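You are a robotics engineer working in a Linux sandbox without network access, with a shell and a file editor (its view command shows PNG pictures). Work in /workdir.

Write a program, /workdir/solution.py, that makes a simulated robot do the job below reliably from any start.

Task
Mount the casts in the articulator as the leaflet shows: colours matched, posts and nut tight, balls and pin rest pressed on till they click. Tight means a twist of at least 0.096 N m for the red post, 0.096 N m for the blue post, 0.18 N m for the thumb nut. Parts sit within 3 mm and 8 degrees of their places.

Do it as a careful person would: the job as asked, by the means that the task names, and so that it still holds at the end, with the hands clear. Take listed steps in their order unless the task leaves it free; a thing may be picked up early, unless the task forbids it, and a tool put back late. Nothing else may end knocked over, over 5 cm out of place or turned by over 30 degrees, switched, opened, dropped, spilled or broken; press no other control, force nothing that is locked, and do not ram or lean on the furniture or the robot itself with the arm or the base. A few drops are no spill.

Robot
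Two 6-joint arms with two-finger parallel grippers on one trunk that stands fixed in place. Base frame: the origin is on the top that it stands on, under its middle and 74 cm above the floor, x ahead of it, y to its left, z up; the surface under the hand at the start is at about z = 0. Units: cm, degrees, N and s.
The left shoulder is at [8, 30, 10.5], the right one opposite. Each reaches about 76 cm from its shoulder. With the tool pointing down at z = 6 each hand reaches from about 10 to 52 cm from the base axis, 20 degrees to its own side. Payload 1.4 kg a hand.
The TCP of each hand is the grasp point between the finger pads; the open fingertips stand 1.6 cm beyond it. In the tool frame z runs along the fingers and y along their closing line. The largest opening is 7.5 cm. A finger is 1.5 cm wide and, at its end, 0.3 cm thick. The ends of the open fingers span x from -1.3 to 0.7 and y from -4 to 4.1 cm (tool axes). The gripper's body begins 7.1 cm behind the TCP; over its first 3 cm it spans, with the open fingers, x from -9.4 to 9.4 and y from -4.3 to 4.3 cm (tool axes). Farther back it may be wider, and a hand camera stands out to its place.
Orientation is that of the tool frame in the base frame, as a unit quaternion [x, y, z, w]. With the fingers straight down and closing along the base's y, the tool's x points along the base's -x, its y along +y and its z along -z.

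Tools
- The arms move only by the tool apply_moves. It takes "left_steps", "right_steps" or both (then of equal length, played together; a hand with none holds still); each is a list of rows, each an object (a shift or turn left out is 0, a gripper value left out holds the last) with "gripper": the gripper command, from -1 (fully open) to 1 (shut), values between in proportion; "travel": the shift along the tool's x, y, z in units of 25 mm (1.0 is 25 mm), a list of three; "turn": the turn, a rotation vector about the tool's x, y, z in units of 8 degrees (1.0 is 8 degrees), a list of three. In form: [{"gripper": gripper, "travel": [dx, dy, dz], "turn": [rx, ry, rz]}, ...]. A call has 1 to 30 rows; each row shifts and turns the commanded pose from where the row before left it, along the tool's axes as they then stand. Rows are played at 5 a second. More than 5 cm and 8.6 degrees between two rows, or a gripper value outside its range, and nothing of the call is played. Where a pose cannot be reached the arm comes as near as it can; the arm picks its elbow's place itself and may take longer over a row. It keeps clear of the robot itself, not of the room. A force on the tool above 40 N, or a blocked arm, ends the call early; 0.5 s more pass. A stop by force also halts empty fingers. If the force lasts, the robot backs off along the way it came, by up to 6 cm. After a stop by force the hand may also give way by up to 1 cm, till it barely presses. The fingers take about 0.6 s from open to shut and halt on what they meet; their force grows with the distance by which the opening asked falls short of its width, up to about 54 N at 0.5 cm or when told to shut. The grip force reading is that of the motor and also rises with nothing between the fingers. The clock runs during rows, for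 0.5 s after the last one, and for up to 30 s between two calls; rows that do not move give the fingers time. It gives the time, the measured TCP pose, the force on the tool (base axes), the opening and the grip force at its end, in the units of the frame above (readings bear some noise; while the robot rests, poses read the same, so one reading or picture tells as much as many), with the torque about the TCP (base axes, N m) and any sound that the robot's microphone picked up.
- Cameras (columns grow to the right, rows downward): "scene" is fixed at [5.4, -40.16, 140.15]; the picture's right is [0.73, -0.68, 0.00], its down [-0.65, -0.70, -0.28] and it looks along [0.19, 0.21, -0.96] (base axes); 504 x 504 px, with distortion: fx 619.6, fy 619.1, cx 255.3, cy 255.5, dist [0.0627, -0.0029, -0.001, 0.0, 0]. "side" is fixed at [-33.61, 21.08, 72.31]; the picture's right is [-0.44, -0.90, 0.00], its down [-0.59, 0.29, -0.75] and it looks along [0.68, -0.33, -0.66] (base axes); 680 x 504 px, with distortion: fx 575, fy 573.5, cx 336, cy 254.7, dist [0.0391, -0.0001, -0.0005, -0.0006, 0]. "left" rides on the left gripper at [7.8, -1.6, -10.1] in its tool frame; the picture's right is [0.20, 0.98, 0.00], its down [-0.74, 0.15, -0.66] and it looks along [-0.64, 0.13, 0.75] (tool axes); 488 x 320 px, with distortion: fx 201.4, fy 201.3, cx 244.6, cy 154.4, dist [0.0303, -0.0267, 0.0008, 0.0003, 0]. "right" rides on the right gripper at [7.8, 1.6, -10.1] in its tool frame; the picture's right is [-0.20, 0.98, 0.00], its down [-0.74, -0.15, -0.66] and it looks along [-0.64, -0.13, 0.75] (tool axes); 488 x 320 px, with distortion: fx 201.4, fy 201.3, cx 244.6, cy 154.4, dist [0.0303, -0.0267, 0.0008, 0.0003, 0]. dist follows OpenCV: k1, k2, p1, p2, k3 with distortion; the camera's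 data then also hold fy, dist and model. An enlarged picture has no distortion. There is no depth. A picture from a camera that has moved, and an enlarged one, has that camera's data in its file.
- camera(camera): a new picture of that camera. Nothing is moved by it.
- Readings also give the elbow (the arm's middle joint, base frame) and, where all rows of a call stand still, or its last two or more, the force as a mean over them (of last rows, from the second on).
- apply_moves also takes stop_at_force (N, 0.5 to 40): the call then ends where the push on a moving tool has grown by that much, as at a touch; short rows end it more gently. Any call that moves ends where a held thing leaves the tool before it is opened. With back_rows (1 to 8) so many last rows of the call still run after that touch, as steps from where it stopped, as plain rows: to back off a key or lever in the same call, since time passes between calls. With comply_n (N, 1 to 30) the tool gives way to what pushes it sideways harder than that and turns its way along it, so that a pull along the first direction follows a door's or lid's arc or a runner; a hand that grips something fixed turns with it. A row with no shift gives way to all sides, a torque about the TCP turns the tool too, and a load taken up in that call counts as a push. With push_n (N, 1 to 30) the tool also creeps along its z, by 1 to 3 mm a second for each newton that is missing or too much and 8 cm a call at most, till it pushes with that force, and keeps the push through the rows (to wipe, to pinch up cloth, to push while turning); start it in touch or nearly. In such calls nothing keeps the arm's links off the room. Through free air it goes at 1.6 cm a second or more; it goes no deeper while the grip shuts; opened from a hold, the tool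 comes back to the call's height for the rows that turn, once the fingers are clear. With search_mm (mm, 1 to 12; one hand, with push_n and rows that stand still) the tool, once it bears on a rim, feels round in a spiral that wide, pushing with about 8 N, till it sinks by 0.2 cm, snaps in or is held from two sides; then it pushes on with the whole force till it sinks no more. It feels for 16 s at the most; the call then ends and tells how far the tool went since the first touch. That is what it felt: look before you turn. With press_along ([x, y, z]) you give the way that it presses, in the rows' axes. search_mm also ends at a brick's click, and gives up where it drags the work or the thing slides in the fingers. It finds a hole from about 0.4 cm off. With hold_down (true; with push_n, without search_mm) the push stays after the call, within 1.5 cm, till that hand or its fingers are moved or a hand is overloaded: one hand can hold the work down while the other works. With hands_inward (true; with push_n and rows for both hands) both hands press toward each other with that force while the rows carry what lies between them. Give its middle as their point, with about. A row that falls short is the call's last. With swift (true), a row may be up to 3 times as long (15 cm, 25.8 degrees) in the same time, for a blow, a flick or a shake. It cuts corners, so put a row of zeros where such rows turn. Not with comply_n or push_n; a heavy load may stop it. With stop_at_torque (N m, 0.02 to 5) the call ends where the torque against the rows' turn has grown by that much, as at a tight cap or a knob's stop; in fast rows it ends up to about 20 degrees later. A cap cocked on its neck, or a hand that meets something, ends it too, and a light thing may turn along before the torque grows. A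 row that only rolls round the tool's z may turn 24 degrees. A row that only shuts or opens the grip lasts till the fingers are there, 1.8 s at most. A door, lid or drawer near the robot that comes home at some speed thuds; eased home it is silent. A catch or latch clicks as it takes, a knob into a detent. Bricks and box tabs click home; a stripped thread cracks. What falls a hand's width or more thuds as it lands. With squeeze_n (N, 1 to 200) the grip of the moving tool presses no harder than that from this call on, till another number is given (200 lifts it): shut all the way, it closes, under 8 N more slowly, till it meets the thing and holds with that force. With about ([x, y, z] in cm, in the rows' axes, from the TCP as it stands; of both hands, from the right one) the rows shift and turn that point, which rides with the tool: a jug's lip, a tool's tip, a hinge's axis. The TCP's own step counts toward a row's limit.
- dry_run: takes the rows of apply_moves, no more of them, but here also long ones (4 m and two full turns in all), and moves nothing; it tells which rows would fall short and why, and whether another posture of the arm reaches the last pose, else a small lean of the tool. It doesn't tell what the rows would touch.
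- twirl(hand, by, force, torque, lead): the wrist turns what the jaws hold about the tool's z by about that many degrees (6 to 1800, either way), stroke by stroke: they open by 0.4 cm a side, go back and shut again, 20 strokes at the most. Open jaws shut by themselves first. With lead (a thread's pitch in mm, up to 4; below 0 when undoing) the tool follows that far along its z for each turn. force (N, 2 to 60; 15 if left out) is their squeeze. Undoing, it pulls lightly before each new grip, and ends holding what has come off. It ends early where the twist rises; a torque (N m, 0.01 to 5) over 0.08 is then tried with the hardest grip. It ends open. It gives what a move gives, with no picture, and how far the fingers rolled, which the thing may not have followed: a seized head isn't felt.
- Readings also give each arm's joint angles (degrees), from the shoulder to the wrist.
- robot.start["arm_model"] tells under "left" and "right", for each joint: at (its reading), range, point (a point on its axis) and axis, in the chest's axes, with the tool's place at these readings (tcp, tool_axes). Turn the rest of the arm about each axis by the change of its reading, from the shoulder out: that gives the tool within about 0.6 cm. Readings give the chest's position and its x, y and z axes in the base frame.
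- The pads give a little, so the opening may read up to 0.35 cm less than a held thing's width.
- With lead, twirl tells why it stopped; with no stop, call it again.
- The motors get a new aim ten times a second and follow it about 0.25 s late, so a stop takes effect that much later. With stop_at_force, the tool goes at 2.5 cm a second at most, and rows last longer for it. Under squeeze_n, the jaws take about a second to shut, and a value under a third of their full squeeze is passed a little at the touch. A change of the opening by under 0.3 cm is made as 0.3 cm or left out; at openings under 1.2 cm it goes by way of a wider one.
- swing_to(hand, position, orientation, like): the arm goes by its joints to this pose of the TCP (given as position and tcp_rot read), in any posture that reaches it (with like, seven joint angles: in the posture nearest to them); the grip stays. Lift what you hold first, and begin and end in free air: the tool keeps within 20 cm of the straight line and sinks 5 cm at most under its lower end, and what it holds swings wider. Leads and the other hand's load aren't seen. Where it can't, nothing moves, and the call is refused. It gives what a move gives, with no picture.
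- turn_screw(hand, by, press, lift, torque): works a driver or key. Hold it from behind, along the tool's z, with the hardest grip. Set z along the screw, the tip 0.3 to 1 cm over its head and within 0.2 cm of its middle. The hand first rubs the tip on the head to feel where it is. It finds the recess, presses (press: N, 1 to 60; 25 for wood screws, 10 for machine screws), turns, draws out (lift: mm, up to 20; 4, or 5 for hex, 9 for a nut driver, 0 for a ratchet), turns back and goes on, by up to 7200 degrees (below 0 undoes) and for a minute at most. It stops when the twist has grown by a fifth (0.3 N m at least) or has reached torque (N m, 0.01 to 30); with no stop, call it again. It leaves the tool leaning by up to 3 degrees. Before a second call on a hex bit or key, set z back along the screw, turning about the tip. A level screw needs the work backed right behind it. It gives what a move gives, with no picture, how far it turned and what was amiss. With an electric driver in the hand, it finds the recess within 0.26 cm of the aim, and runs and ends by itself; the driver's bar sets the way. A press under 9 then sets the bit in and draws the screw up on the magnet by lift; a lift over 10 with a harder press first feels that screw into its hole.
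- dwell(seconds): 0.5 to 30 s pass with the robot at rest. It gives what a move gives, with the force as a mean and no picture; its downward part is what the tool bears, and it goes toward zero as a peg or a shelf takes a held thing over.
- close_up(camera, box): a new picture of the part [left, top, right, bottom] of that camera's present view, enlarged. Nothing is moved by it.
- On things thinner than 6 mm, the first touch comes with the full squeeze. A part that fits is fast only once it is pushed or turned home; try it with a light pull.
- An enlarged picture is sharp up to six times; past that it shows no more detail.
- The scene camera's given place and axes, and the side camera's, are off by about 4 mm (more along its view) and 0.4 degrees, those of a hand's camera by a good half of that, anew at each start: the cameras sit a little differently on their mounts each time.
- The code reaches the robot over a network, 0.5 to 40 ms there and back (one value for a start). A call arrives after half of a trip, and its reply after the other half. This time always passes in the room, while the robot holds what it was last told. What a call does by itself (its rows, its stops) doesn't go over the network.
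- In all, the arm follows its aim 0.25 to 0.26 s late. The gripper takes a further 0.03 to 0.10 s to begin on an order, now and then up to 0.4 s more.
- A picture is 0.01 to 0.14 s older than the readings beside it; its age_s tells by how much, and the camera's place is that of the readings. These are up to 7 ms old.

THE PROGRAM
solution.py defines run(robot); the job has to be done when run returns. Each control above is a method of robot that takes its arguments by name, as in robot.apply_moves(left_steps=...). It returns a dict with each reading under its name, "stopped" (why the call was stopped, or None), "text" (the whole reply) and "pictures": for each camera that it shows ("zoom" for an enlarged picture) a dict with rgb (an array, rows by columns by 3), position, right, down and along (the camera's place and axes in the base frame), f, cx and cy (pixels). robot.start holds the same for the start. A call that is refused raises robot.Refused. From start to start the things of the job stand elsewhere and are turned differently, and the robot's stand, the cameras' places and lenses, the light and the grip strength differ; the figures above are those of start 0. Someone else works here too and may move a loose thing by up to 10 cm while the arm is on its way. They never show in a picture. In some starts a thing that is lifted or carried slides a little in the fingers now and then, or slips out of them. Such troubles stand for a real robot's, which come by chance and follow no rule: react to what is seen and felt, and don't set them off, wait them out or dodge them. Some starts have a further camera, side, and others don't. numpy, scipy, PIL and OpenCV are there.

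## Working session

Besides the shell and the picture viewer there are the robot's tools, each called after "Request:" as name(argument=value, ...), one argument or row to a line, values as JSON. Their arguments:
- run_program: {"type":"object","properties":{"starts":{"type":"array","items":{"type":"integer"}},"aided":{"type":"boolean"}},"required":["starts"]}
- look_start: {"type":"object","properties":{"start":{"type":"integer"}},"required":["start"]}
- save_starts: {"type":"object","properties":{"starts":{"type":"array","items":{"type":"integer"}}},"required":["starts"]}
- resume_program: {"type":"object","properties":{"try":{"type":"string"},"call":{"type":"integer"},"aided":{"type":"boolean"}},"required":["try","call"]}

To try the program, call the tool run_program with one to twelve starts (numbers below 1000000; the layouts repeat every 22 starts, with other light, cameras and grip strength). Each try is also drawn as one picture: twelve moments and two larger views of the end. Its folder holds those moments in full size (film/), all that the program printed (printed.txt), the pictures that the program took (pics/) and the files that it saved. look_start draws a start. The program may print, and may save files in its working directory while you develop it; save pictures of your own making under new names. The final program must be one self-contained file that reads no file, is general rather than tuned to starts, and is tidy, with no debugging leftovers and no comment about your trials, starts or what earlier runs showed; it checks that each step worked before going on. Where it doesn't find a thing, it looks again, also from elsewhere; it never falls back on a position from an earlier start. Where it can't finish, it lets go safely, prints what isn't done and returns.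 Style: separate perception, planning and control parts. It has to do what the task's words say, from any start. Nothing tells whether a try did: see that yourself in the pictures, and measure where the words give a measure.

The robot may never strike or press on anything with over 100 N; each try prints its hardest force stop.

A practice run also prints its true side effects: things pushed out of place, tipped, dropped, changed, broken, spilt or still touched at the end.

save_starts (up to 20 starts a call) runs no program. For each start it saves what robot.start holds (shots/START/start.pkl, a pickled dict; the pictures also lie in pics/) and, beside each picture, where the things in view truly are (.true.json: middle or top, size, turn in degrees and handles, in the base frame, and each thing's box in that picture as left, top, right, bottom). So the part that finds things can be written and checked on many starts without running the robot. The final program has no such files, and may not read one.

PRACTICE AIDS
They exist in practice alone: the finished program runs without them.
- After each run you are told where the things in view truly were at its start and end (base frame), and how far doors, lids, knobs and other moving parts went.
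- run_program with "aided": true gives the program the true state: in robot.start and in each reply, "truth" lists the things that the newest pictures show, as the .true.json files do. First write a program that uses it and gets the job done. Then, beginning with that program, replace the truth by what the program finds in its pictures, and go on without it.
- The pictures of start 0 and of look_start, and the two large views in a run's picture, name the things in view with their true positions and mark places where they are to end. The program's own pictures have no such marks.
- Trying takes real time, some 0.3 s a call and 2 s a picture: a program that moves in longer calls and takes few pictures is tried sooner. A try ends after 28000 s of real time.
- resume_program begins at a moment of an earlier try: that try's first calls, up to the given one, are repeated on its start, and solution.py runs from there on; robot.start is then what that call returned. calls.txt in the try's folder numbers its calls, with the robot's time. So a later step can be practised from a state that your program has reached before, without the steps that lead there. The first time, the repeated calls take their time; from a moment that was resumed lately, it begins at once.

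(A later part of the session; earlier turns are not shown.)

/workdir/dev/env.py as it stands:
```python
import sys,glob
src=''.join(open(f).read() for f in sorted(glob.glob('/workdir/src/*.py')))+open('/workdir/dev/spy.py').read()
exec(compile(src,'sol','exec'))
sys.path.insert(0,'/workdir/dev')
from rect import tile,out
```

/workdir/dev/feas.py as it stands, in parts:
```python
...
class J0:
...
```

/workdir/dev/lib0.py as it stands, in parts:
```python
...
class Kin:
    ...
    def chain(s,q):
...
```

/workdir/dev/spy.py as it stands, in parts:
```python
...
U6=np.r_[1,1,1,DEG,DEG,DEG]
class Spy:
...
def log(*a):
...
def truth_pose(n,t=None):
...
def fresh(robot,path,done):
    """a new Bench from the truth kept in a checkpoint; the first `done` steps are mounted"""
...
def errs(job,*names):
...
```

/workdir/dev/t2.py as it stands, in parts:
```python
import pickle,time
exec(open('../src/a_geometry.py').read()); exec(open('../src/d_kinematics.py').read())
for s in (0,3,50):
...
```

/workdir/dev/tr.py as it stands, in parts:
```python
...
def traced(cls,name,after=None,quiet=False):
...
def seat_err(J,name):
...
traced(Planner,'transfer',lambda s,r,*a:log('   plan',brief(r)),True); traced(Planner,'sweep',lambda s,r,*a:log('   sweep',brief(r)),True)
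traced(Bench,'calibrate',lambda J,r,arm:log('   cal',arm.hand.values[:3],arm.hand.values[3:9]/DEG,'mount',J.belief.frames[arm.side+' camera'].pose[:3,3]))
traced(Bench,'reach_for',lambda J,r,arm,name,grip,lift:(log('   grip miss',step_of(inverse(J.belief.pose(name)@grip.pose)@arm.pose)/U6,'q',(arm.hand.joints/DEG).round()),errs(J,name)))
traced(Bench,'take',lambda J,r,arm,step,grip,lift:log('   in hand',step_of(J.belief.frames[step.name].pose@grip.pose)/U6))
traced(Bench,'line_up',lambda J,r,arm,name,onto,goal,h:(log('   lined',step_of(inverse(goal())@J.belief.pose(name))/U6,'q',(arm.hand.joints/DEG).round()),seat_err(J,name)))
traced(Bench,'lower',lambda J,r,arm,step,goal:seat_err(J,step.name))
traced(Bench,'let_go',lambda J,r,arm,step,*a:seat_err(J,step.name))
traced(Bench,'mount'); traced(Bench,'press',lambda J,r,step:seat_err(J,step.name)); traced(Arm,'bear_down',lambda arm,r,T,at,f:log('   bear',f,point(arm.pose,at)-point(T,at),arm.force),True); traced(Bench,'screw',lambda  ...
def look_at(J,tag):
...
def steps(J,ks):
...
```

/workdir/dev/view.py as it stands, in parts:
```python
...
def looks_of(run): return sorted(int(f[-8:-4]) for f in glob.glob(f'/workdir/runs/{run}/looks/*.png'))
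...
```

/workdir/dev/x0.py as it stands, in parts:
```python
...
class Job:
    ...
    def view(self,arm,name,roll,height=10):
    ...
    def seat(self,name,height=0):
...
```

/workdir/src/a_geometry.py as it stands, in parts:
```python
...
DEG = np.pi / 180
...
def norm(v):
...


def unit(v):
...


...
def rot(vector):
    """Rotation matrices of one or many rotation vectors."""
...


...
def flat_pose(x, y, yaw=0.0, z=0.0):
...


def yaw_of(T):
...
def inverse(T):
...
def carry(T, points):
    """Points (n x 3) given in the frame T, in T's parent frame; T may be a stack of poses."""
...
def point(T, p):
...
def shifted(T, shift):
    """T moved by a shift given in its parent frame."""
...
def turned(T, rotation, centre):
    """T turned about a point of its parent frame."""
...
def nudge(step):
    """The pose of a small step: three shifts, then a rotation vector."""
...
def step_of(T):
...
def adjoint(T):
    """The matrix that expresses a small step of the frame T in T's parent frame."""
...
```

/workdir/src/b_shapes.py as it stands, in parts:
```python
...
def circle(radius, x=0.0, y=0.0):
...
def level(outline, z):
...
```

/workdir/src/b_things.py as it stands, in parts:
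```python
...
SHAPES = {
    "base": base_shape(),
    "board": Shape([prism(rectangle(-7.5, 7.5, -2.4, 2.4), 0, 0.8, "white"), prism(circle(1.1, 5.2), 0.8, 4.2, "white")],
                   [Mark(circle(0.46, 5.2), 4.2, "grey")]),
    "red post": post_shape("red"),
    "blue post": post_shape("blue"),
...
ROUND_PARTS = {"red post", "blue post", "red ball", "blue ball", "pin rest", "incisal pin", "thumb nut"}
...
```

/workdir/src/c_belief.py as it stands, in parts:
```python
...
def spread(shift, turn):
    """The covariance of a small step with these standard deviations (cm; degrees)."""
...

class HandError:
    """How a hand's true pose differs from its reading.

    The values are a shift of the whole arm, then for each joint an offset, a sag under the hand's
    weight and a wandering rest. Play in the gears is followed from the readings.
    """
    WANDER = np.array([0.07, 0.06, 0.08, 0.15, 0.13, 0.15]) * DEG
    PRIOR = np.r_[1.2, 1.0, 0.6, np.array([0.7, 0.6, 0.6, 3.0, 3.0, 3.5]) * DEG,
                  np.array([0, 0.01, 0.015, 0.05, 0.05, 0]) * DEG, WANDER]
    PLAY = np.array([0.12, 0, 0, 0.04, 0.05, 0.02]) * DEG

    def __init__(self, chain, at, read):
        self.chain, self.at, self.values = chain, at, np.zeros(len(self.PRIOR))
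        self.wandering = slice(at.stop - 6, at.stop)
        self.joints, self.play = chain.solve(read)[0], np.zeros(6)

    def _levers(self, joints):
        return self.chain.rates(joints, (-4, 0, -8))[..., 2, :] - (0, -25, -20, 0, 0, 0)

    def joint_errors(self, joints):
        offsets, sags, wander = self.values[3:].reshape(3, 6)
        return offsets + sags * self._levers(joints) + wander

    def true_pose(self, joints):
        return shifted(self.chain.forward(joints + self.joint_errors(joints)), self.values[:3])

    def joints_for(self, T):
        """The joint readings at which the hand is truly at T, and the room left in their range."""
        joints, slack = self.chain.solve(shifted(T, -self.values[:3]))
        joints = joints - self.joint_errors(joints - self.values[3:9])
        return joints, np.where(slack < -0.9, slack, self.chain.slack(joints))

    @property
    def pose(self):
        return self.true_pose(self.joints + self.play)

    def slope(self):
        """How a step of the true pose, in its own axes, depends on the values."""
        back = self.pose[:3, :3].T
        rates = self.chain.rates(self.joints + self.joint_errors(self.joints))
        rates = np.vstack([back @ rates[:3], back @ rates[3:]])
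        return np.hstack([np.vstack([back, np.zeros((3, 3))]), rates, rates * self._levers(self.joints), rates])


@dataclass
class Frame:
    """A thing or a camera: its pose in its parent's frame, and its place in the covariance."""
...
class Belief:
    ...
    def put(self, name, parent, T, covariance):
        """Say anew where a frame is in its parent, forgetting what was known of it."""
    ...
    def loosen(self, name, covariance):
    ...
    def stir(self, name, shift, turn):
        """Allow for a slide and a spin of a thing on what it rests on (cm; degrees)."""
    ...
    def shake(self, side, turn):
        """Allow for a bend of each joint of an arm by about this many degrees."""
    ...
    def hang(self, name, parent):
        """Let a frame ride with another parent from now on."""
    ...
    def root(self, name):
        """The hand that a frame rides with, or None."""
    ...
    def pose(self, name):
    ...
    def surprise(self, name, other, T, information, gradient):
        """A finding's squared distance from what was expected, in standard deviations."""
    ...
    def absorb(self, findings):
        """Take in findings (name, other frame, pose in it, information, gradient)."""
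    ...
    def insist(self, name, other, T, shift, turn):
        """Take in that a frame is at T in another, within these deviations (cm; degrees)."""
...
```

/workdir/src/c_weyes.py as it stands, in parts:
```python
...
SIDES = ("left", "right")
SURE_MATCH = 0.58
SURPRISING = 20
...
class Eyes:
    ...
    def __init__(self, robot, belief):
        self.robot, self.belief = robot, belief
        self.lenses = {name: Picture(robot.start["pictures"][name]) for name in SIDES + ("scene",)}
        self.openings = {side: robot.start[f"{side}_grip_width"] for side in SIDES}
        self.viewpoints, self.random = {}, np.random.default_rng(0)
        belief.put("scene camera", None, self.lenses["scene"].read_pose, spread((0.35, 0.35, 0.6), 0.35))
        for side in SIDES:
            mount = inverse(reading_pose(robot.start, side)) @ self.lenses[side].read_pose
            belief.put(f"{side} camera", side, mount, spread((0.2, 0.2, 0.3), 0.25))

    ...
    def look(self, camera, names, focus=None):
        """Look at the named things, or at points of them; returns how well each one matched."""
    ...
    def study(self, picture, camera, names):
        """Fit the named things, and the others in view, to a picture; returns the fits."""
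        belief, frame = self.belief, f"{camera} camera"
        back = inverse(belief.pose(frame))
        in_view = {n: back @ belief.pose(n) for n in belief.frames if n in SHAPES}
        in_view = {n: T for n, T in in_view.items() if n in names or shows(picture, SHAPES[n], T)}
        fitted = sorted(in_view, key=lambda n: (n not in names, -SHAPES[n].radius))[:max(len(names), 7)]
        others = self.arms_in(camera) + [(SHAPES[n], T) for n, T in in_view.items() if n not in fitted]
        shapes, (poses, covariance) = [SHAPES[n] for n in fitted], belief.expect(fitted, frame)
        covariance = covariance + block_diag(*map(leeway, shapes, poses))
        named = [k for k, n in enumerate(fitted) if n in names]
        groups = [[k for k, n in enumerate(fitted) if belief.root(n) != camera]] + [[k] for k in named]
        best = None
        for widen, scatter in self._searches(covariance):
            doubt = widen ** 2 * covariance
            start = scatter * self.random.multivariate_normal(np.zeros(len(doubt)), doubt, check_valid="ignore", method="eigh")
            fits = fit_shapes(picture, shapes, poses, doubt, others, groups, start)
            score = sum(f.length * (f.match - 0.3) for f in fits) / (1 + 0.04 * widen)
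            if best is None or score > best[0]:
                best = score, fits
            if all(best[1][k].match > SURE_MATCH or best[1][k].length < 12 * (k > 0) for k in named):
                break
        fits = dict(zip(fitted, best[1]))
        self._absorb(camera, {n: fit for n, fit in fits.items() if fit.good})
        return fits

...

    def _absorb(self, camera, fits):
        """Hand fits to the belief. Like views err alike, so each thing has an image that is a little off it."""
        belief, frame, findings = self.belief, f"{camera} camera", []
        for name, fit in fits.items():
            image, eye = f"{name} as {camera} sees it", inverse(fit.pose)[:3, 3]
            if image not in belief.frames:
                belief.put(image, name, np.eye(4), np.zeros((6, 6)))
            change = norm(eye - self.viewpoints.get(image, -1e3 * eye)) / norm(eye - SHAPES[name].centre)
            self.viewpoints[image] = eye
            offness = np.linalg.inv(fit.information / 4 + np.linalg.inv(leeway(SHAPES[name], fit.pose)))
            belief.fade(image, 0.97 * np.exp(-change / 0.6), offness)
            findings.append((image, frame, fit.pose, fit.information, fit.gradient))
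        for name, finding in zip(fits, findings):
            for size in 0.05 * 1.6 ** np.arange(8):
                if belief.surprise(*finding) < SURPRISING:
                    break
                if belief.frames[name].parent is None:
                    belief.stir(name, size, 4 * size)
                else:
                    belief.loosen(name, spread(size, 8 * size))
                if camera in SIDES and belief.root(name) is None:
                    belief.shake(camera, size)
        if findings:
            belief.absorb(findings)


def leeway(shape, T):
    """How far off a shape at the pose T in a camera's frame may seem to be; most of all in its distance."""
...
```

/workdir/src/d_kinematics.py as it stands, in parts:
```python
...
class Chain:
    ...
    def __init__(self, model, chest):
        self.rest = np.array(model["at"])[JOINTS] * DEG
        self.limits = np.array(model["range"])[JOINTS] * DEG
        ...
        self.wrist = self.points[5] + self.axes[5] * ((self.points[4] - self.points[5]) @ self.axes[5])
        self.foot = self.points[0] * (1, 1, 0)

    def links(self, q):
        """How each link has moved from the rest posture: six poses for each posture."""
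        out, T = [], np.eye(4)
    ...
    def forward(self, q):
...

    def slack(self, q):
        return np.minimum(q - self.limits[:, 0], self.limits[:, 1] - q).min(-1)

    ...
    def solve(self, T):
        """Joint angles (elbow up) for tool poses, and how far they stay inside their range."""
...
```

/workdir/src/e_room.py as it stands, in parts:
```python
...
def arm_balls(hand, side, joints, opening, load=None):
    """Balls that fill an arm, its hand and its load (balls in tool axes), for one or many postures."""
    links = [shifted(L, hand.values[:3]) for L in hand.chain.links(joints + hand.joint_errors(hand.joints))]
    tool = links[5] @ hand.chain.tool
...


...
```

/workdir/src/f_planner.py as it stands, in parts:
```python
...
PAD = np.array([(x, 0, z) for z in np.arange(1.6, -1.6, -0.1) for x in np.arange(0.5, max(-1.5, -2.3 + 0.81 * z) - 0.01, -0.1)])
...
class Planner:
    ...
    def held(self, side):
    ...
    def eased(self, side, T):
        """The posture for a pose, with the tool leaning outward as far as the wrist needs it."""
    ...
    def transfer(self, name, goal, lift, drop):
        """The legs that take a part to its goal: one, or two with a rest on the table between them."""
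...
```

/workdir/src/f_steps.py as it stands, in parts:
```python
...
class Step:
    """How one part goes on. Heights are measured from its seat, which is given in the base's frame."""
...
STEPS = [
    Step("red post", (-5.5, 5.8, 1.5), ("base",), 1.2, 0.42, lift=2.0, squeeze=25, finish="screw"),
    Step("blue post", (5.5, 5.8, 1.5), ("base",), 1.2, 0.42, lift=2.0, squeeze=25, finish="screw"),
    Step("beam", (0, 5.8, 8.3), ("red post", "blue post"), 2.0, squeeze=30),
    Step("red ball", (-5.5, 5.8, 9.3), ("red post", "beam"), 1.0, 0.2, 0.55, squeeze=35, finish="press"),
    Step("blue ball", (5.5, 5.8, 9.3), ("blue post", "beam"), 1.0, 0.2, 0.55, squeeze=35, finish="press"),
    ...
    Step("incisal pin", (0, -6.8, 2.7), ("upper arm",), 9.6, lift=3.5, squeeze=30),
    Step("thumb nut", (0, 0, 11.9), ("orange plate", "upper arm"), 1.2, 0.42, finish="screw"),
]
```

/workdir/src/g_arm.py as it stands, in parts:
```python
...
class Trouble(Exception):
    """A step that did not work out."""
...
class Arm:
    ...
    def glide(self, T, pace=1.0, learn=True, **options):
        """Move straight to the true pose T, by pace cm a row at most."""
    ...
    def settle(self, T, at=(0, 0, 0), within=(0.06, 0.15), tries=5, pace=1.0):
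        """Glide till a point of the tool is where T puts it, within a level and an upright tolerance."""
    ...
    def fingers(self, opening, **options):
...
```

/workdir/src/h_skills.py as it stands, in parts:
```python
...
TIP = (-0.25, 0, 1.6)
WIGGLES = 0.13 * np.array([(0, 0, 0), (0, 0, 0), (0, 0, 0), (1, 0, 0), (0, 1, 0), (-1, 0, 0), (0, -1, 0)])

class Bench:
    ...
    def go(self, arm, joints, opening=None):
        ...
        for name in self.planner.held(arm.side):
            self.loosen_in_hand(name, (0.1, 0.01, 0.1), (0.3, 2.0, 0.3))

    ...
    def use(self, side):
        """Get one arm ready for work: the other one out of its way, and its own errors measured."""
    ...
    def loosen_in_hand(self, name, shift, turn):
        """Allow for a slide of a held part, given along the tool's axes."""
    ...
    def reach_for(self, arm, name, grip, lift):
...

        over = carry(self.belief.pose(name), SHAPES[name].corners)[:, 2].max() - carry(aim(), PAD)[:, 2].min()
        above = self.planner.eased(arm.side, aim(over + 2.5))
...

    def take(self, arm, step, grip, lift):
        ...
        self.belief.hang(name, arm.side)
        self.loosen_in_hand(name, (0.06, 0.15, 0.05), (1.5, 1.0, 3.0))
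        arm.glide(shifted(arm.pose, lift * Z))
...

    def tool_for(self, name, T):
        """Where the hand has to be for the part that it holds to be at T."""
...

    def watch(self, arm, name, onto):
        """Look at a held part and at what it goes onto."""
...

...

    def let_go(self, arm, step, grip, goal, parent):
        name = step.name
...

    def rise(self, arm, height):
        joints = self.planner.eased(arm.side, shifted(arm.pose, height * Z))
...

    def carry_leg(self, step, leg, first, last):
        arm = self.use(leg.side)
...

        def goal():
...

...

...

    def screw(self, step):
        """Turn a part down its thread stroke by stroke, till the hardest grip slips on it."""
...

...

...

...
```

View /workdir/pics/m1.png

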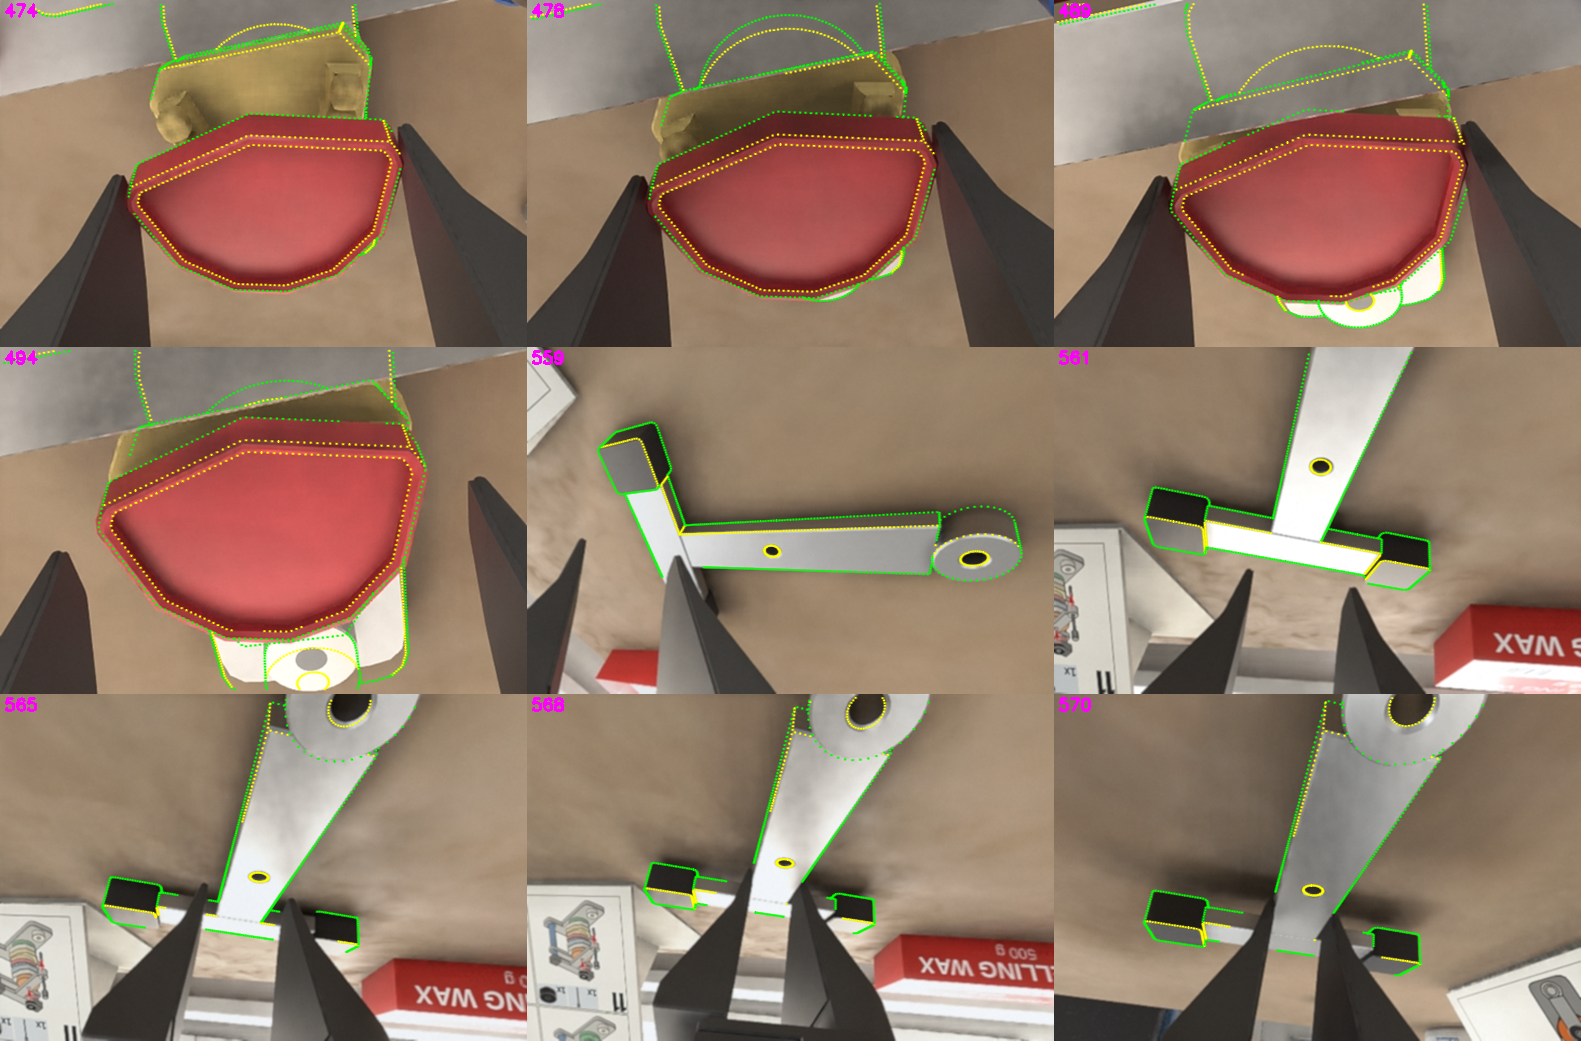

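```bash
cd /workdir; cat > dev/armdata.py <<'E'
"""collect (joints, measured thing pose in camera, truth pose) from runs -> armdata.pkl"""
from view import *
out_=[]
for run in sys.argv[1:]:
    last={}
    for n in looks_of(run):
        d=pickle.load(open(f'/workdir/runs/{run}/looks/{n:04d}.pkl','rb')); c=d['camera']
        if c=='scene': continue
        b=pickle.loads(d['state'])[0]; h=b.hands[c]; held=[k for k in SHAPES if k in b.frames and b.root(k)==c]
        for k,f in d['fits'].items():
            if f.match<.58 or f.length<8 or k not in d['truth'] or k in('incisal pin','board'): continue
            par=b.frames[k].parent; t=d['truth'][k]
            if par=='base' or (par is None and t['foot_top_z'][0] not in (0,.8)): continue
            if par is not None and (t['tilt']>2 or k not in ('upper arm','lower cast','upper cast')): continue
            eye=inverse(f.pose)[:3,3]+(h.joints[:3]*40 if par else 0)
            if k in last and norm(eye-last[k])<1.0: continue
            last[k]=eye
            W=truth_pose(k,t)
            if par is None: W[2,3]=.9 if t['tilt']>45 else t['foot_top_z'][0]
            out_.append(dict(run=run,n=n,side=c,name=k,q=h.joints,play=h.play,T=f.pose,H=f.information,W=W,held=held[0] if held else None,inhand=par is not None,chain=h.chain,mount=b.frames[c+' camera'].pose,P=b.pose(k)))
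pickle.dump(out_,open('armdata.pkl','wb')); print(len(out_))
E
cat > dev/armfit.py <<'E'
from env import *
from scipy.optimize import least_squares
data=pickle.load(open('armdata.pkl','rb'))
MASS={'upper arm':0,'lower cast':1,'upper cast':1}
def torques(ch,q,load):
    L=ch.links(q); P=ch.points; tool=L[5]@ch.tool
    ms=[(1,(P[1]+P[2])/2,12.4),(2,(P[2]+P[3])/2,8.5),(3,P[4],4.6),(4,ch.wrist,3.5),(5,point(ch.tool,(-3.5,0,-9)),7.),(5,ch.tool[:3,3],load)]
    return np.array([sum(np.cross(point(L[k],p)-point(L[j],P[j]),-w*Z)@(L[j][:3,:3]@ch.axes[j]) for k,p,w in ms if k>=j) for j in range(6)])/100
def fit(side,mode,show=False,D=None):
    D=D or [d for d in data if d['side']==side]
    for d in D:
        d['t0']=torques(d['chain'],d['q'],0); d['t1']=torques(d['chain'],d['q'],1)-d['t0']
        S=SHAPES[d['name']]; H=d['H']; C=np.linalg.inv(H/2+np.linalg.inv(leeway(S,d['T'])*25))
        C+=spread(.05,(1.,1.,.4) if d['inhand'] else (.05,.05,.3 if d['name'] not in ROUND_PARTS else 100))
        d['L']=np.linalg.cholesky(np.linalg.inv(C)).T
    sd=np.r_[1.2,1,.6,np.array([.7,.6,.6,3,3,3.5])*DEG,.2,.2,.3,[.25*DEG]*3,np.array([.01,.2,.2,.6,.6,.6])*DEG*('c' in mode)+1e-9,3,3,[1*DEG*('t' in mode)+1e-9]*2,[1*DEG*('g' in mode)+1e-9]*12,[.01*('s' in mode)+1e-9]*6]
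    M0=D[0]['mount'].copy(); M0[:3,3]=(7.815,1.62*(1 if side=='right' else -1),-10.05)
    def errs_(x):
        v=x*sd; E=[]
        for d in D:
            load=v[21+MASS[d['held']]] if d['held'] in MASS else 0
            q=d['q']; dq=v[3:9]+v[15:21]*(d['t0']+load*d['t1'])+d['play']+v[25:31]*np.sin(q)+v[31:37]*np.cos(q)+v[37:43]*q
            T=pose(v[:3],rot(np.r_[v[23:25],0]))@d['chain'].forward(q+dq)@M0@nudge(v[9:15])
            P=T@d['T']; W=d['W']
            if d['name'] in ROUND_PARTS: W=W@pose(rotation=rot(yaw_of(inverse(W)@P)*Z))
            elif d['name']=='beam' and abs(yaw_of(inverse(W)@P))>2: W=W@flat_pose(0,0,np.pi)
            E.append((step_of(inverse(W)@P),P[:3,3]-W[:3,3]))
        return E
    f=lambda x:np.r_[np.concatenate([d['L']@e for d,(e,_) in zip(D,errs_(x))]),x]
    x0=np.zeros(len(sd)); x0[21:23]=.5
    r=least_squares(f,x0,loss='soft_l1',f_scale=2,max_nfev=8); v=r.x*sd; s=np.sqrt(np.linalg.inv(r.jac.T@r.jac).diagonal())*sd; E=errs_(r.x)
    print(side,mode,len(D),'cost %.0f'%r.cost,'rms',np.sqrt(np.mean([w**2 for _,w in E],0)),'shift',v[:3],'off',v[3:9]/DEG,'mount',v[9:12],v[12:15]/DEG)
    if 'c' in mode: print('    compl',v[15:21]/DEG,'+-',s[15:21]/DEG,'loads',v[21:23],s[21:23])
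    if 't' in mode: print('    tilt',v[23:25]/DEG,s[23:25]/DEG)
    if 'g' in mode: print('    sin',v[25:31]/DEG,'cos',v[31:37]/DEG)
    if 's' in mode: print('    scale%',v[37:43]*100,s[37:43]*100)
    if show:
        for d,(e,w) in zip(D,E): print(d['run'][:3],d['n'],d['name'],d['held'],(d['q']/DEG).round(),w,e[3:]/DEG)
if __name__=='__main__':
  for side in SIDES:
    for mode in ('','c','ct','cs'): fit(side,mode)
E
cd dev; python3 armdata.py 017_start16 019_start16 020_start16 021_start16 023_start16 024_start16; time python3 armfit.py
```

```text
183
left  95 cost 413 rms [0.1  0.07 0.19] shift [-0.65  0.09 -0.18] off [ 0.35  0.65 -0.09 -1.97  0.73  0.24] mount [-0.35 -0.02 -0.49] [-0.29  0.14  0.27]
left c 95 cost 370 rms [0.1  0.06 0.18] shift [-0.65  0.06 -0.  ] off [ 0.33 -0.27 -0.77 -2.32  0.72  0.2 ] mount [-0.36 -0.06 -0.31] [0.03 0.16 0.3 ]
    compl [-0.    0.05  0.24  0.13  0.87 -0.04] +- [0.01 0.01 0.08 0.12 0.43 0.6 ] loads [-0.65  1.1 ] [0.58 3.07]
left ct 95 cost 122 rms [0.1  0.06 0.09] shift [-0.63  0.01 -0.21] off [ 0.29  0.36  0.13 -2.47  0.68  0.32] mount [-0.27  0.01 -0.36] [ 0.04 -0.04  0.06]
    compl [ 0.    0.04  0.08  0.04  0.76 -0.12] +- [0.01 0.01 0.06 0.1  0.35 0.6 ] loads [-0.09  0.  ] [1.02 3.  ]
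    tilt [ 0.13 -1.07] [0.05 0.07]
left cs 95 cost 383 rms [0.12 0.07 0.17] shift [-0.67  0.01 -0.11] off [ 0.38 -0.02  0.09 -2.08  1.21  0.23] mount [-0.28 -0.06 -0.33] [-0.02 -0.05  0.09]
    compl [-0.    0.02  0.09  0.11  0.15 -0.  ] +- [0.01 0.05 0.08 0.13 0.5  0.6 ] loads [0.87 1.47] [1.52 3.13]
    scale% [ 0.02  0.01 -0.37  0.03 -0.3  -0.06] [0.11 0.64 0.11 0.35 0.53 0.09]
right  88 cost 188 rms [0.07 0.08 0.11] shift [ 0.22 -0.23 -0.39] off [-0.26  0.1  -0.1   0.53 -1.4   0.25] mount [-0.11  0.29 -0.05] [ 0.16 -0.45 -0.27]
right c 88 cost 164 rms [0.08 0.07 0.11] shift [ 0.23 -0.19 -0.27] off [-0.29 -0.7  -0.19  0.35 -1.37  0.26] mount [-0.13  0.2   0.12] [ 0.32 -0.4  -0.23]
    compl [-0.    0.06  0.07  0.27  0.67 -0.05] +- [0.01 0.01 0.05 0.09 0.25 0.6 ] loads [-0.06  1.64] [3.   0.86]
right ct 88 cost 145 rms [0.07 0.07 0.11] shift [ 0.25 -0.2  -0.4 ] off [-0.32 -0.39  0.12  0.41 -1.47  0.29] mount [-0.15  0.22  0.08] [ 0.29 -0.39 -0.22]
    compl [-0.    0.05 -0.02  0.33  0.52 -0.03] +- [0.01 0.01 0.03 0.07 0.23 0.6 ] loads [-0.06  3.01] [3.   1.56]
    tilt [-0.01 -0.38] [0.06 0.09]
right cs 88 cost 161 rms [0.07 0.07 0.11] shift [ 0.18 -0.21 -0.28] off [-0.23 -0.74 -0.14  0.46 -1.19  0.26] mount [-0.13  0.2   0.13] [ 0.29 -0.36 -0.21]
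    compl [ 0.    0.08  0.05  0.26  0.46 -0.02] +- [0.01 0.05 0.06 0.15 0.44 0.6 ] loads [-0.03  1.72] [3.   0.95]
    scale% [-0.2  -0.49 -0.06 -0.08 -0.16  0.19] [0.13 0.66 0.13 0.33 0.44 0.12]
real	0m56.255s
user	0m58.890s
sys	0m0.208s
```

```bash
cd /workdir/dev; python3 - <<'E'
s=open('armfit.py').read()
s=s.replace(",[.01*('s' in mode)+1e-9]*6]",",[.01*('s' in mode)+1e-9]*6,[.3*('l' in mode)+1e-9]*15,[.3*DEG*('a' in mode)+1e-9]*15]")
s=s.replace("            T=pose(v[:3],rot(np.r_[v[23:25],0]))@d['chain'].forward(q+dq)@M0@nudge(v[9:15])",
"""            ch=d['chain']; Ls=ch.links(q+dq); F=Ls[5]@ch.tool
            if 'l' in mode or 'a' in mode:
                for j in range(5):
                    F=shifted(F,Ls[j][:3,:3]@v[43+3*j:46+3*j])
                    if 'a' in mode: F=turned(F,rot(Ls[j][:3,:3]@v[58+3*j:61+3*j]),point(Ls[j],ch.points[j+1]))
            T=turned(shifted(F,v[:3]),rot(np.r_[v[23:25],0]),ch.foot)@M0@nudge(v[9:15])""")
s=s.replace("    if show:","    if 'l' in mode: print('    len',v[43:58],s[43:58])\n    if 'a' in mode: print('    ax',v[58:]/DEG,s[58:]/DEG)\n    if show:")
s=s.replace("('','c','ct','cs')","sys.argv[1:]")
open('armfit.py','w').write(s)
E
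time python3 armfit.py ct ctl cta
```

```text
left ct 95 cost 121 rms [0.1  0.06 0.09] shift [-0.63  0.01 -0.02] off [ 0.29  0.36  0.14 -2.46  0.68  0.32] mount [-0.27  0.01 -0.36] [ 0.04 -0.04  0.06]
    compl [ 0.    0.04  0.08  0.04  0.75 -0.12] +- [0.01 0.01 0.06 0.1  0.35 0.6 ] loads [-0.1  0. ] [1.03 3.  ]
    tilt [ 0.13 -1.07] [0.05 0.07]
left ctl 95 cost 114 rms [0.09 0.06 0.09] shift [-0.63  0.02 -0.13] off [ 0.25  0.1   0.16 -2.09  0.68  0.29] mount [-0.26 -0.11 -0.25] [ 0.03 -0.06  0.05]
    compl [-0.    0.06  0.06 -0.04  1.34 -0.1 ] +- [0.01 0.02 0.09 0.12 0.48 0.6 ] loads [ 0.13 -0.02] [1.01 3.  ]
    tilt [ 0.08 -1.13] [0.06 0.08]
    len [ 0.06 -0.01 -0.03 -0.03 -0.01  0.02  0.02 -0.01 -0.14  0.07 -0.01  0.26  0.06  0.03  0.01] [0.13 0.26 0.27 0.19 0.26 0.09 0.08 0.26 0.24 0.22 0.26 0.13 0.22 0.11 0.2 ]
left cta 95 cost 107 rms [0.09 0.06 0.09] shift [-0.63  0.02  0.02] off [ 0.15  0.18  0.2  -2.84  1.05  0.61] mount [-0.26 -0.   -0.32] [ 0.12 -0.06  0.04]
    compl [-0.    0.05  0.08  0.1   0.96 -0.06] +- [0.01 0.01 0.07 0.11 0.4  0.6 ] loads [-0.45 -0.  ] [0.87 3.  ]
    tilt [ 0.12 -1.04] [0.05 0.07]
    ax [ 0.28  0.02 -0.08  0.01  0.04  0.02 -0.37 -0.02 -0.25  0.01  0.29 -0.16 -0.14  0.04  0.  ] [0.1  0.27 0.28 0.06 0.28 0.1  0.15 0.3  0.1  0.3  0.3  0.16 0.3  0.2  0.3 ]
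right ct 88 cost 145 rms [0.07 0.07 0.11] shift [ 0.25 -0.2  -0.36] off [-0.32 -0.4   0.12  0.41 -1.47  0.29] mount [-0.15  0.22  0.08] [ 0.29 -0.39 -0.22]
    compl [-0.    0.05 -0.02  0.33  0.52 -0.03] +- [0.01 0.01 0.03 0.07 0.23 0.6 ] loads [-0.06  3.01] [3.   1.56]
    tilt [-0.02 -0.38] [0.06 0.09]
right ctl 88 cost 126 rms [0.07 0.08 0.11] shift [ 0.27 -0.26 -0.2 ] off [-0.41 -0.06 -0.01  0.09 -1.32  0.23] mount [-0.19  0.13  0.19] [ 0.39 -0.29 -0.14]
    compl [-0.    0.04 -0.01  0.35  0.87 -0.01] +- [0.01 0.02 0.04 0.1  0.31 0.6 ] loads [-0.05  2.53] [3.   1.38]
    tilt [-0.01 -0.3 ] [0.06 0.09]
    len [-0.26  0.09 -0.05 -0.01  0.09  0.04  0.11  0.09  0.01  0.01  0.09  0.1   0.01 -0.19  0.04] [0.14 0.26 0.27 0.18 0.26 0.09 0.07 0.26 0.22 0.21 0.26 0.09 0.21 0.07 0.2 ]
right cta 88 cost 132 rms [0.07 0.07 0.11] shift [ 0.27 -0.24 -0.21] off [-0.09 -0.31  0.23  0.07 -1.07  0.33] mount [-0.18  0.19  0.11] [ 0.3  -0.3  -0.15]
    compl [ 0.    0.06 -0.01  0.39  0.73 -0.01] +- [0.01 0.01 0.04 0.09 0.28 0.6 ] loads [-0.06  2.03] [3.   1.24]
    tilt [ 0.06 -0.33] [0.06 0.09]
    ax [-0.16 -0.08 -0.09  0.23  0.06 -0.09 -0.    0.   -0.17  0.01 -0.02  0.04  0.09  0.06 -0.  ] [0.13 0.28 0.28 0.1  0.27 0.13 0.12 0.3  0.11 0.3  0.26 0.12 0.29 0.18 0.3 ]
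real	1m22.752s
user	1m24.148s
sys	0m0.151s
```

```bash
cd /workdir
python3 - <<'E'
p='src/c_belief.py'; s=open(p).read()
a=s.index('class HandError'); b=s.index('@dataclass\nclass Frame')
s=s[:a]+'''class HandError:
    """How a hand's true pose differs from its reading.

    The values are a shift and a lean of the arm's foot, then for each joint an offset, its give
    under the arm's weight and a wandering rest. Play in the gears is followed from the readings.
    """
    GIVE = np.array([0, 0.045, 0.045, 0.3, 0.5, 0]) * DEG
    WANDER = np.array([0.07, 0.06, 0.08, 0.15, 0.13, 0.15]) * DEG
    PRIOR = np.r_[1.1, 0.9, 0.5, np.array([0.7, 0.7, 0.7, 0.6, 0.6, 3.0, 3.0, 3.5]) * DEG, 0.5 * GIVE, WANDER]
    PLAY = np.array([0.12, 0, 0, 0.04, 0.05, 0.02]) * DEG

    def __init__(self, chain, at, read):
        self.chain, self.at, self.values = chain, at, np.zeros(len(self.PRIOR))
        self.wandering = slice(at.stop - 6, at.stop)
        self.joints, self.play = chain.solve(read)[0], np.zeros(6)

    @property
    def footing(self):
        return shifted(turned(np.eye(4), rot(np.r_[self.values[3:5], 0]), self.chain.foot), self.values[:3])

    def joint_errors(self, joints):
        offsets, give, wander = self.values[5:].reshape(3, 6)
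        return offsets + (self.GIVE + give) * self.chain.torques(joints) + wander

    def true_pose(self, joints):
        return self.footing @ self.chain.forward(joints + self.joint_errors(joints))

    def joints_for(self, T):
        """The joint readings at which the hand is truly at T, and the room left in their range."""
        joints, slack = self.chain.solve(inverse(self.footing) @ T)
        joints = joints - self.joint_errors(joints - self.values[5:11])
        return joints, np.where(slack < -0.9, slack, self.chain.slack(joints))

    @property
    def pose(self):
        return self.true_pose(self.joints + self.play)

    def slope(self):
        """How a step of the true pose, in its own axes, depends on the values."""
        T = self.pose
        of_foot = adjoint(inverse(shifted(T, -self.chain.foot)))[:, :5]
        rates = self.chain.rates(self.joints + self.joint_errors(self.joints))
        rates = np.vstack([T[:3, :3].T @ rates[:3], T[:3, :3].T @ rates[3:]])
        return np.hstack([of_foot, rates, rates * self.chain.torques(self.joints), rates])


'''+s[b:]
open(p,'w').write(s)

p='src/d_kinematics.py'; s=open(p).read()
s=s.replace('''        self.foot = self.points[0] * (1, 1, 0)
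''','''        self.foot = self.points[0] * (1, 1, 0)
        self.weights = {1: (12.4, self.points[1:3].mean(0)), 2: (8.5, self.points[2:4].mean(0)), 3: (4.6, self.points[4]),
                        4: (3.5, self.wrist), 5: (7.0, point(self.tool, (-3.5, 0, -9)))}
''')
s=s.replace('''    def slack(self, q):''','''    def torques(self, q):
        """About what torque (N m) the links' weights put on each joint."""
        links, moment, total, out = self.links(q), 0.0, 0.0, np.zeros(q.shape)
        for j in range(5, 0, -1):
            weight, centre = self.weights[j]
            moment, total = moment + weight * point(links[j], centre), total + weight
            lever, axis = moment - total * point(links[j], self.points[j]), links[j][..., :3, :3] @ self.axes[j]
            out[..., j] = (lever[..., 0] * axis[..., 1] - lever[..., 1] * axis[..., 0]) / 100
        return out

    def slack(self, q):''')
open(p,'w').write(s)

p='src/e_room.py'; s=open(p).read()
s=s.replace("links = [shifted(L, hand.values[:3]) for L in hand.chain.links(joints + hand.joint_errors(hand.joints))]","links = hand.footing @ np.array(hand.chain.links(joints + hand.joint_errors(hand.joints)))")
open(p,'w').write(s)

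p='src/c_weyes.py'; s=open(p).read()
s=s.replace("spread((0.2, 0.2, 0.3), 0.25)","spread((0.22, 0.22, 0.3), 0.3)")
s=s.replace("        self._absorb(camera, {n: fit for n, fit in fits.items() if fit.good})","        self._absorb(camera, {n: fit for n, fit in fits.items() if fit.good}, names[0])")
s=s.replace('''    def _absorb(self, camera, fits):
        """Hand fits to the belief. Like views err alike, so each thing has an image that is a little off it."""
        belief, frame, findings = self.belief, f"{camera} camera", []''','''    def _absorb(self, camera, fits, subject):
        """Hand fits to the belief. Like views err alike, so each thing has an image that is a little off it.

        A surprising fit counts only for the subject of the look and for things that plainly match.
        """
        belief, frame, findings = self.belief, f"{camera} camera", {}''')
s=s.replace('''            findings.append((image, frame, fit.pose, fit.information, fit.gradient))
        for name, finding in zip(fits, findings):
            for size in 0.05 * 1.6 ** np.arange(8):
                if belief.surprise(*finding) < SURPRISING:
                    break
                if belief.frames[name].parent is None:
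                    belief.stir(name, size, 4 * size)
                else:
                    belief.loosen(name, spread(size, 8 * size))
                if camera in SIDES and belief.root(name) is None:
                    belief.shake(camera, size)
        if findings:
            belief.absorb(findings)
''','''            findings[name] = image, frame, fit.pose, fit.information, fit.gradient
        for name, fit in fits.items():
            plain = fit.match > SURE_MATCH and (name == subject or belief.frames[name].parent is None and fit.length > 8)
            for size in 0.05 * 1.6 ** np.arange(8):
                if belief.surprise(*findings[name]) < SURPRISING:
                    break
                if not plain:
                    del findings[name]
                    break
                if belief.frames[name].parent is None:
                    belief.stir(name, size, 4 * size)
                else:
                    belief.loosen(name, spread(size, 8 * size))
                if camera in SIDES and belief.frames[name].parent is None:
                    belief.shake(camera, size)
        if findings:
            belief.absorb(list(findings.values()))
''')
open(p,'w').write(s)

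p='src/f_steps.py'; s=open(p).read()
L=s.split('\n')
def swap(a,b):
    i=[k for k,l in enumerate(L) if l.startswith(f'    Step("{a}"')][0]; j=[k for k,l in enumerate(L) if l.startswith(f'    Step("{b}"')][0]; L[i],L[j]=L[j],L[i]
s='\n'.join(L)
s=s.replace('''("orange plate", "upper arm"), 1.2, 0.42, finish="screw"),
]
''','''("orange plate", "upper arm"), 1.2, 0.42, finish="screw"),
]
SEATS = {"base": np.eye(4)} | {step.name: pose(step.seat) for step in STEPS}
''').replace('(0, 0, 11.9)','(0, 0, 11.95)').replace('("red post", "blue post"), 2.0','("base", "red post", "blue post"), 2.0')
open(p,'w').write(s)

p='src/h_skills.py'; s=open(p).read()
s=s.replace("self.loosen_in_hand(name, (0.1, 0.01, 0.1), (0.3, 2.0, 0.3))","self.loosen_in_hand(name, (0.02, 0.005, 0.02), (0.1, 0.5, 0.1))")
s=s.replace("self.loosen_in_hand(name, (0.06, 0.15, 0.05), (1.5, 1.0, 3.0))","self.loosen_in_hand(name, (0.04, 0.15, 0.03), (1.5, 0.7, 3.0))")
s=s.replace("WIGGLES = 0.13 * np.array([(0, 0, 0), (0, 0, 0), (0, 0, 0), (1, 0, 0), (0, 1, 0), (-1, 0, 0), (0, -1, 0)])",
"PECKS = 0.14 * np.array([(0, 0), (0, 0), (1, 0), (-1, 0), (0, 1), (0, -1), (2, 0), (-2, 0), (1, 1), (-1, -1), (1, -1), (-1, 1)])")
a=s.index('    def watch('); b=s.index('    def let_go(')
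s=s[:a]+'''    def watch(self, arm, name, onto, wide=False):
        """Look at a held part and at what it goes onto."""
        foot = self.belief.pose(name)[:3, 3]
        around = foot + level(circle(10.0 if wide else 3.0), -min(foot[2], 5.0 if wide else 1.5))
        return self.eyes.look(arm.side, [name, *onto], np.vstack([self.corners(name), around]))

    def corners(self, name):
        return carry(self.belief.pose(name), SHAPES[name].corners)

    def hold_at(self, arm, name, T, within=0.06, tries=3):
        return arm.settle(self.tool_for(name, T), self.belief.frames[name].pose[:3, 3], (within, 0.15), tries)

    def line_up(self, arm, name, onto, goal, height):
        """Hold a part that high over its goal, till the cameras agree."""
        for attempt in range(4):
            self.hold_at(arm, name, shifted(goal(), height * Z))
            self.watch(arm, name, onto)
            if attempt == 0:
                self.eyes.look("scene", [name, *onto], np.vstack([self.corners(name), self.corners("base")]))
            miss = step_of(inverse(goal()) @ self.belief.pose(name))
            if norm(miss[:2]) < 0.08 and norm(miss[3:]) < 1.2 * DEG:
                return

    def height(self, name, goal):
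        return self.belief.pose(name)[2, 3] - goal()[2, 3]

    def sink(self, arm, step, goal, aside):
        """Lower a part under a light push till it stops; returns its height then."""
        name, stalls = step.name, 0
        height = self.height(name, goal)
        while height > step.rest + 0.1:
            inside = height < step.entry - 0.3
            here = (self.belief.pose(name)[:3, 3] - goal()[:3, 3]) * (1, 1, 0)
            stride = (0.5 if stalls else 1.5) if inside else max(height - step.entry, 0) + 0.5
            target = (here / 2 if inside else aside) + max(height - stride, step.rest - 0.3) * Z
            arm.glide(self.tool_for(name, shifted(goal(), target)), 0.3, learn=False)
            self.loosen_in_hand(name, 0.02, 0.5)
            self.watch(arm, name, step.onto)
            before, height = height, self.height(name, goal)
            stalls = stalls + 1 if height > before - 0.1 else 0
            held_up = height > target[2] + 0.3 and abs(height - step.entry) < 0.2
            if held_up or stalls > (2 if inside and height > step.rest + step.falls else 0):
                break
        return height

    def lower(self, arm, step, goal):
        """Line a held part up over its goal and lower it; where it lands on a rim, try around that spot."""
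        name = step.name
        self.go(arm, self.planner.eased(arm.side, self.tool_for(name, shifted(goal(), (step.entry + 2.5) * Z))))
        self.watch(arm, name, step.onto, wide=True)
        arm.glide(self.tool_for(name, shifted(goal(), (step.entry + 0.7) * Z)))
        self.watch(arm, name, step.onto, wide=True)
        for peck in PECKS:
            away = unit((goal()[:3, 3] - self.belief.pose(f"{arm.side} camera")[:3, 3]) * (1, 1, 0))
            aside = peck[0] * away + peck[1] * np.cross(Z, away)
            self.line_up(arm, name, step.onto, lambda: shifted(goal(), aside), step.entry + 0.3)
            height = self.sink(arm, step, goal, aside)
            if height < step.rest + step.falls:
                return
            if abs(height - step.entry) < 0.3:
                self.belief.insist(name, "base", inverse(self.belief.pose("base")) @ shifted(self.belief.pose(name), (step.entry - 0.05 - height) * Z), (9, 9, 0.1), 90)
            arm.glide(shifted(arm.pose, (step.entry + 0.4 - height) * Z), learn=False)
        raise Trouble(f"the {name} does not go on")

    def set_down(self, arm, name, T):
        """Stand or lay a held part on the table."""
        self.go(arm, self.planner.eased(arm.side, self.tool_for(name, shifted(T, 2.0 * Z))))
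        self.watch(arm, name, ())
        self.hold_at(arm, name, shifted(T, 0.8 * Z), 0.2, 2)
        for depth in (0.3, 0.7, 1.1):
            arm.glide(self.tool_for(name, shifted(T, -depth * Z)), 0.3, learn=False)
            if self.height(name, lambda: T) > 0.3 - depth:
                break
        self.belief.insist(name, None, shifted(self.belief.pose(name), -self.height(name, lambda: T) * Z), (9, 9, 0.08), 90)

'''+s[b:]
a=s.index('    def let_go('); b=s.index('    def rise(')
s=s[:a]+'''    def let_go(self, arm, name, grip, parent, T):
        """Open the fingers, so that the part comes to rest at the height and the lean of the pose T."""
        belief = self.belief
        arm.fingers(grip.opening)
        belief.hang(name, parent)
        fall = max(belief.pose(name)[2, 3] - T[2, 3], 0)
        belief.frames[name].pose = shifted(belief.frames[name].pose, -fall * Z)
        belief.loosen(name, spread((0.1, 0.1, 0.06 + fall / 2), (1.5, 1.5, 2.0 * (name not in ROUND_PARTS))))
        self.rise(arm, self.corners(name)[:, 2].max() - carry(arm.pose, PAD)[:, 2].min() + 1.0)

'''+s[b:]
a=s.index('    def carry_leg('); b=s.index('    def screw(')
s=s[:a]+'''    def seat(self, step):
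        """Where a part belongs: on what it goes onto, as that truly stands."""
        base, under = self.belief.pose("base"), step.onto[0]
        foot = np.add(step.seat, step.entry * Z)
        astray = point(self.belief.pose(under) @ inverse(SEATS[under]), foot) - point(base, foot)
        if under in ROUND_PARTS:
            astray = point(self.belief.pose(under), (0, 0, foot[2] - SEATS[under][2, 3])) - point(base, foot)
        return shifted(base @ SEATS[step.name], astray * (1, 1, 0))

    def mount(self, step):
        name = step.name
        legs = self.planner.transfer(name, self.seat(step), step.lift, step.entry + 0.7)
        if legs is None:
            raise Trouble(f"no hand can bring the {name} to its place")
        for leg in legs:
            arm = self.use(leg.side)
            self.take(arm, step, leg.grip, step.lift if leg is legs[0] else 1.5)
            if leg is not legs[-1]:
                self.set_down(arm, name, leg.goal)
                self.let_go(arm, name, leg.grip, None, leg.goal)
                self.rest_on_table(name, leg.goal)
                self.eyes.look(arm.side, [name])
        turn = pose(rotation=rot(yaw_of(inverse(self.seat(step)) @ leg.goal) * Z))
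        self.lower(arm, step, lambda: self.seat(step) @ turn)
        self.let_go(arm, name, leg.grip, "base", shifted(self.seat(step), step.rest * Z))
        self.eyes.look(arm.side, [name, *step.onto], self.corners(name))

    def rest_on_table(self, name, like):
        """Take in that a part has the height and the lean of the pose like."""
        T = self.belief.pose(name)
        T = pose((*T[:2, 3], like[2, 3]), rot(yaw_of(T @ inverse(like)) * Z) @ like[:3, :3])
        self.belief.put(name, None, T, spread(0.01, 0.1))
        self.belief.stir(name, 0.3, 3)

'''+s[b:]
s=s.replace("carry(self.belief.pose(name), SHAPES[name].corners)","self.corners(name)").replace("        return self.corners(name)\n","        return carry(self.belief.pose(name), SHAPES[name].corners)\n")
open(p,'w').write(s)

p='dev/tr.py'; s=open(p).read()
s=s.replace("traced(Bench,'let_go',lambda J,r,arm,step,*a:seat_err(J,step.name))","traced(Bench,'let_go',None,True); traced(Bench,'set_down',lambda J,r,arm,name,T:errs(J,name)); traced(Bench,'sink',lambda J,r,arm,step,g,aside:log('   sank to %.2f'%r,aside,'true',Spy.truth[step.name]['foot_top_z'][0],Spy.truth[step.name]['tilt']),True)")
s=s.replace("traced(Bench,'mount');","traced(Bench,'mount',lambda J,r,step:seat_err(J,step.name));")
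s=s.replace("arm.hand.values[:3],arm.hand.values[3:9]/DEG","arm.hand.values[:3],arm.hand.values[3:11]/DEG")
s=s.replace("traced(Bench,'line_up',lambda J,r,arm,name,onto,goal,h:(log('   lined',step_of(inverse(goal())@J.belief.pose(name))/U6,'q',(arm.hand.joints/DEG).round()),seat_err(J,name)))","traced(Bench,'line_up',lambda J,r,arm,name,onto,goal,h:seat_err(J,name),True)")
s=s.replace("traced(Bench,'reach_for',lambda J,r,arm,name,grip,lift:(log('   grip miss',step_of(inverse(J.belief.pose(name)@grip.pose)@arm.pose)/U6,'q',(arm.hand.joints/DEG).round()),errs(J,name)))","traced(Bench,'reach_for',lambda J,r,arm,name,grip,lift:errs(J,name),True)")
open(p,'w').write(s)
E
cat > dev/lg.sh <<'E'
#!/bin/bash
# lg.sh run [from pattern] [to pattern]: short log ; V=1 for glides, V=2 also looks
f=$(ls -d /workdir/runs/$1*|head -1)/log.txt
case ${V:-0} in 0) x="     look \|CHECKP\|glide:\|bear \|fingers \||take\||lower\|surprise\|trace";; 1) x="     look \|CHECKP";; *) x=CHECKP;; esac
sed -n "/${2:-.}/,/${3:-NOTHING}/p" $f | grep -v "$x" | cut -c1-${W:-150}
E
cat > dev/x2.py <<'E'
def run(robot):
    robot=Spy(robot); J=fresh(robot,'/workdir/runs/024_start16/cp_m10.pkl',11)
    steps(J,range(11,14))
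E
grep CHECKP runs/024_start16/log.txt | tail -2; python3 build.py spy tr x2; cd dev; python3 - <<'E'
from feas import *
from armfit import torques
J=J0(16); h=J.belief.hands['left']; q=h.joints+.2
print(h.chain.torques(q),torques(h.chain,q,0))
h.values[:]=np.random.randn(23)*h.PRIOR; T=h.pose; S=h.slope(); d=np.random.randn(23)*h.PRIOR*.01; h.values+=d; print(step_of(inverse(T)@h.pose)*100,S@d*100)
print(h.joints_for(h.true_pose(q))[0]-q)
E
```

```text
[530 663s] CHECKPOINT m9 call 530
[555 685s] CHECKPOINT m10 call 555
2064 lines
[ 0.    8.43  3.69 -0.86 -0.07  0.02] [ 0.    8.43  3.69 -0.86 -0.07  0.02]
[-1.33  1.24  0.75 -0.01 -0.06 -0.05] [-1.33  1.24  0.77 -0.01 -0.06 -0.05]
[-0. -0. -0.  0. -0. -0.]
```

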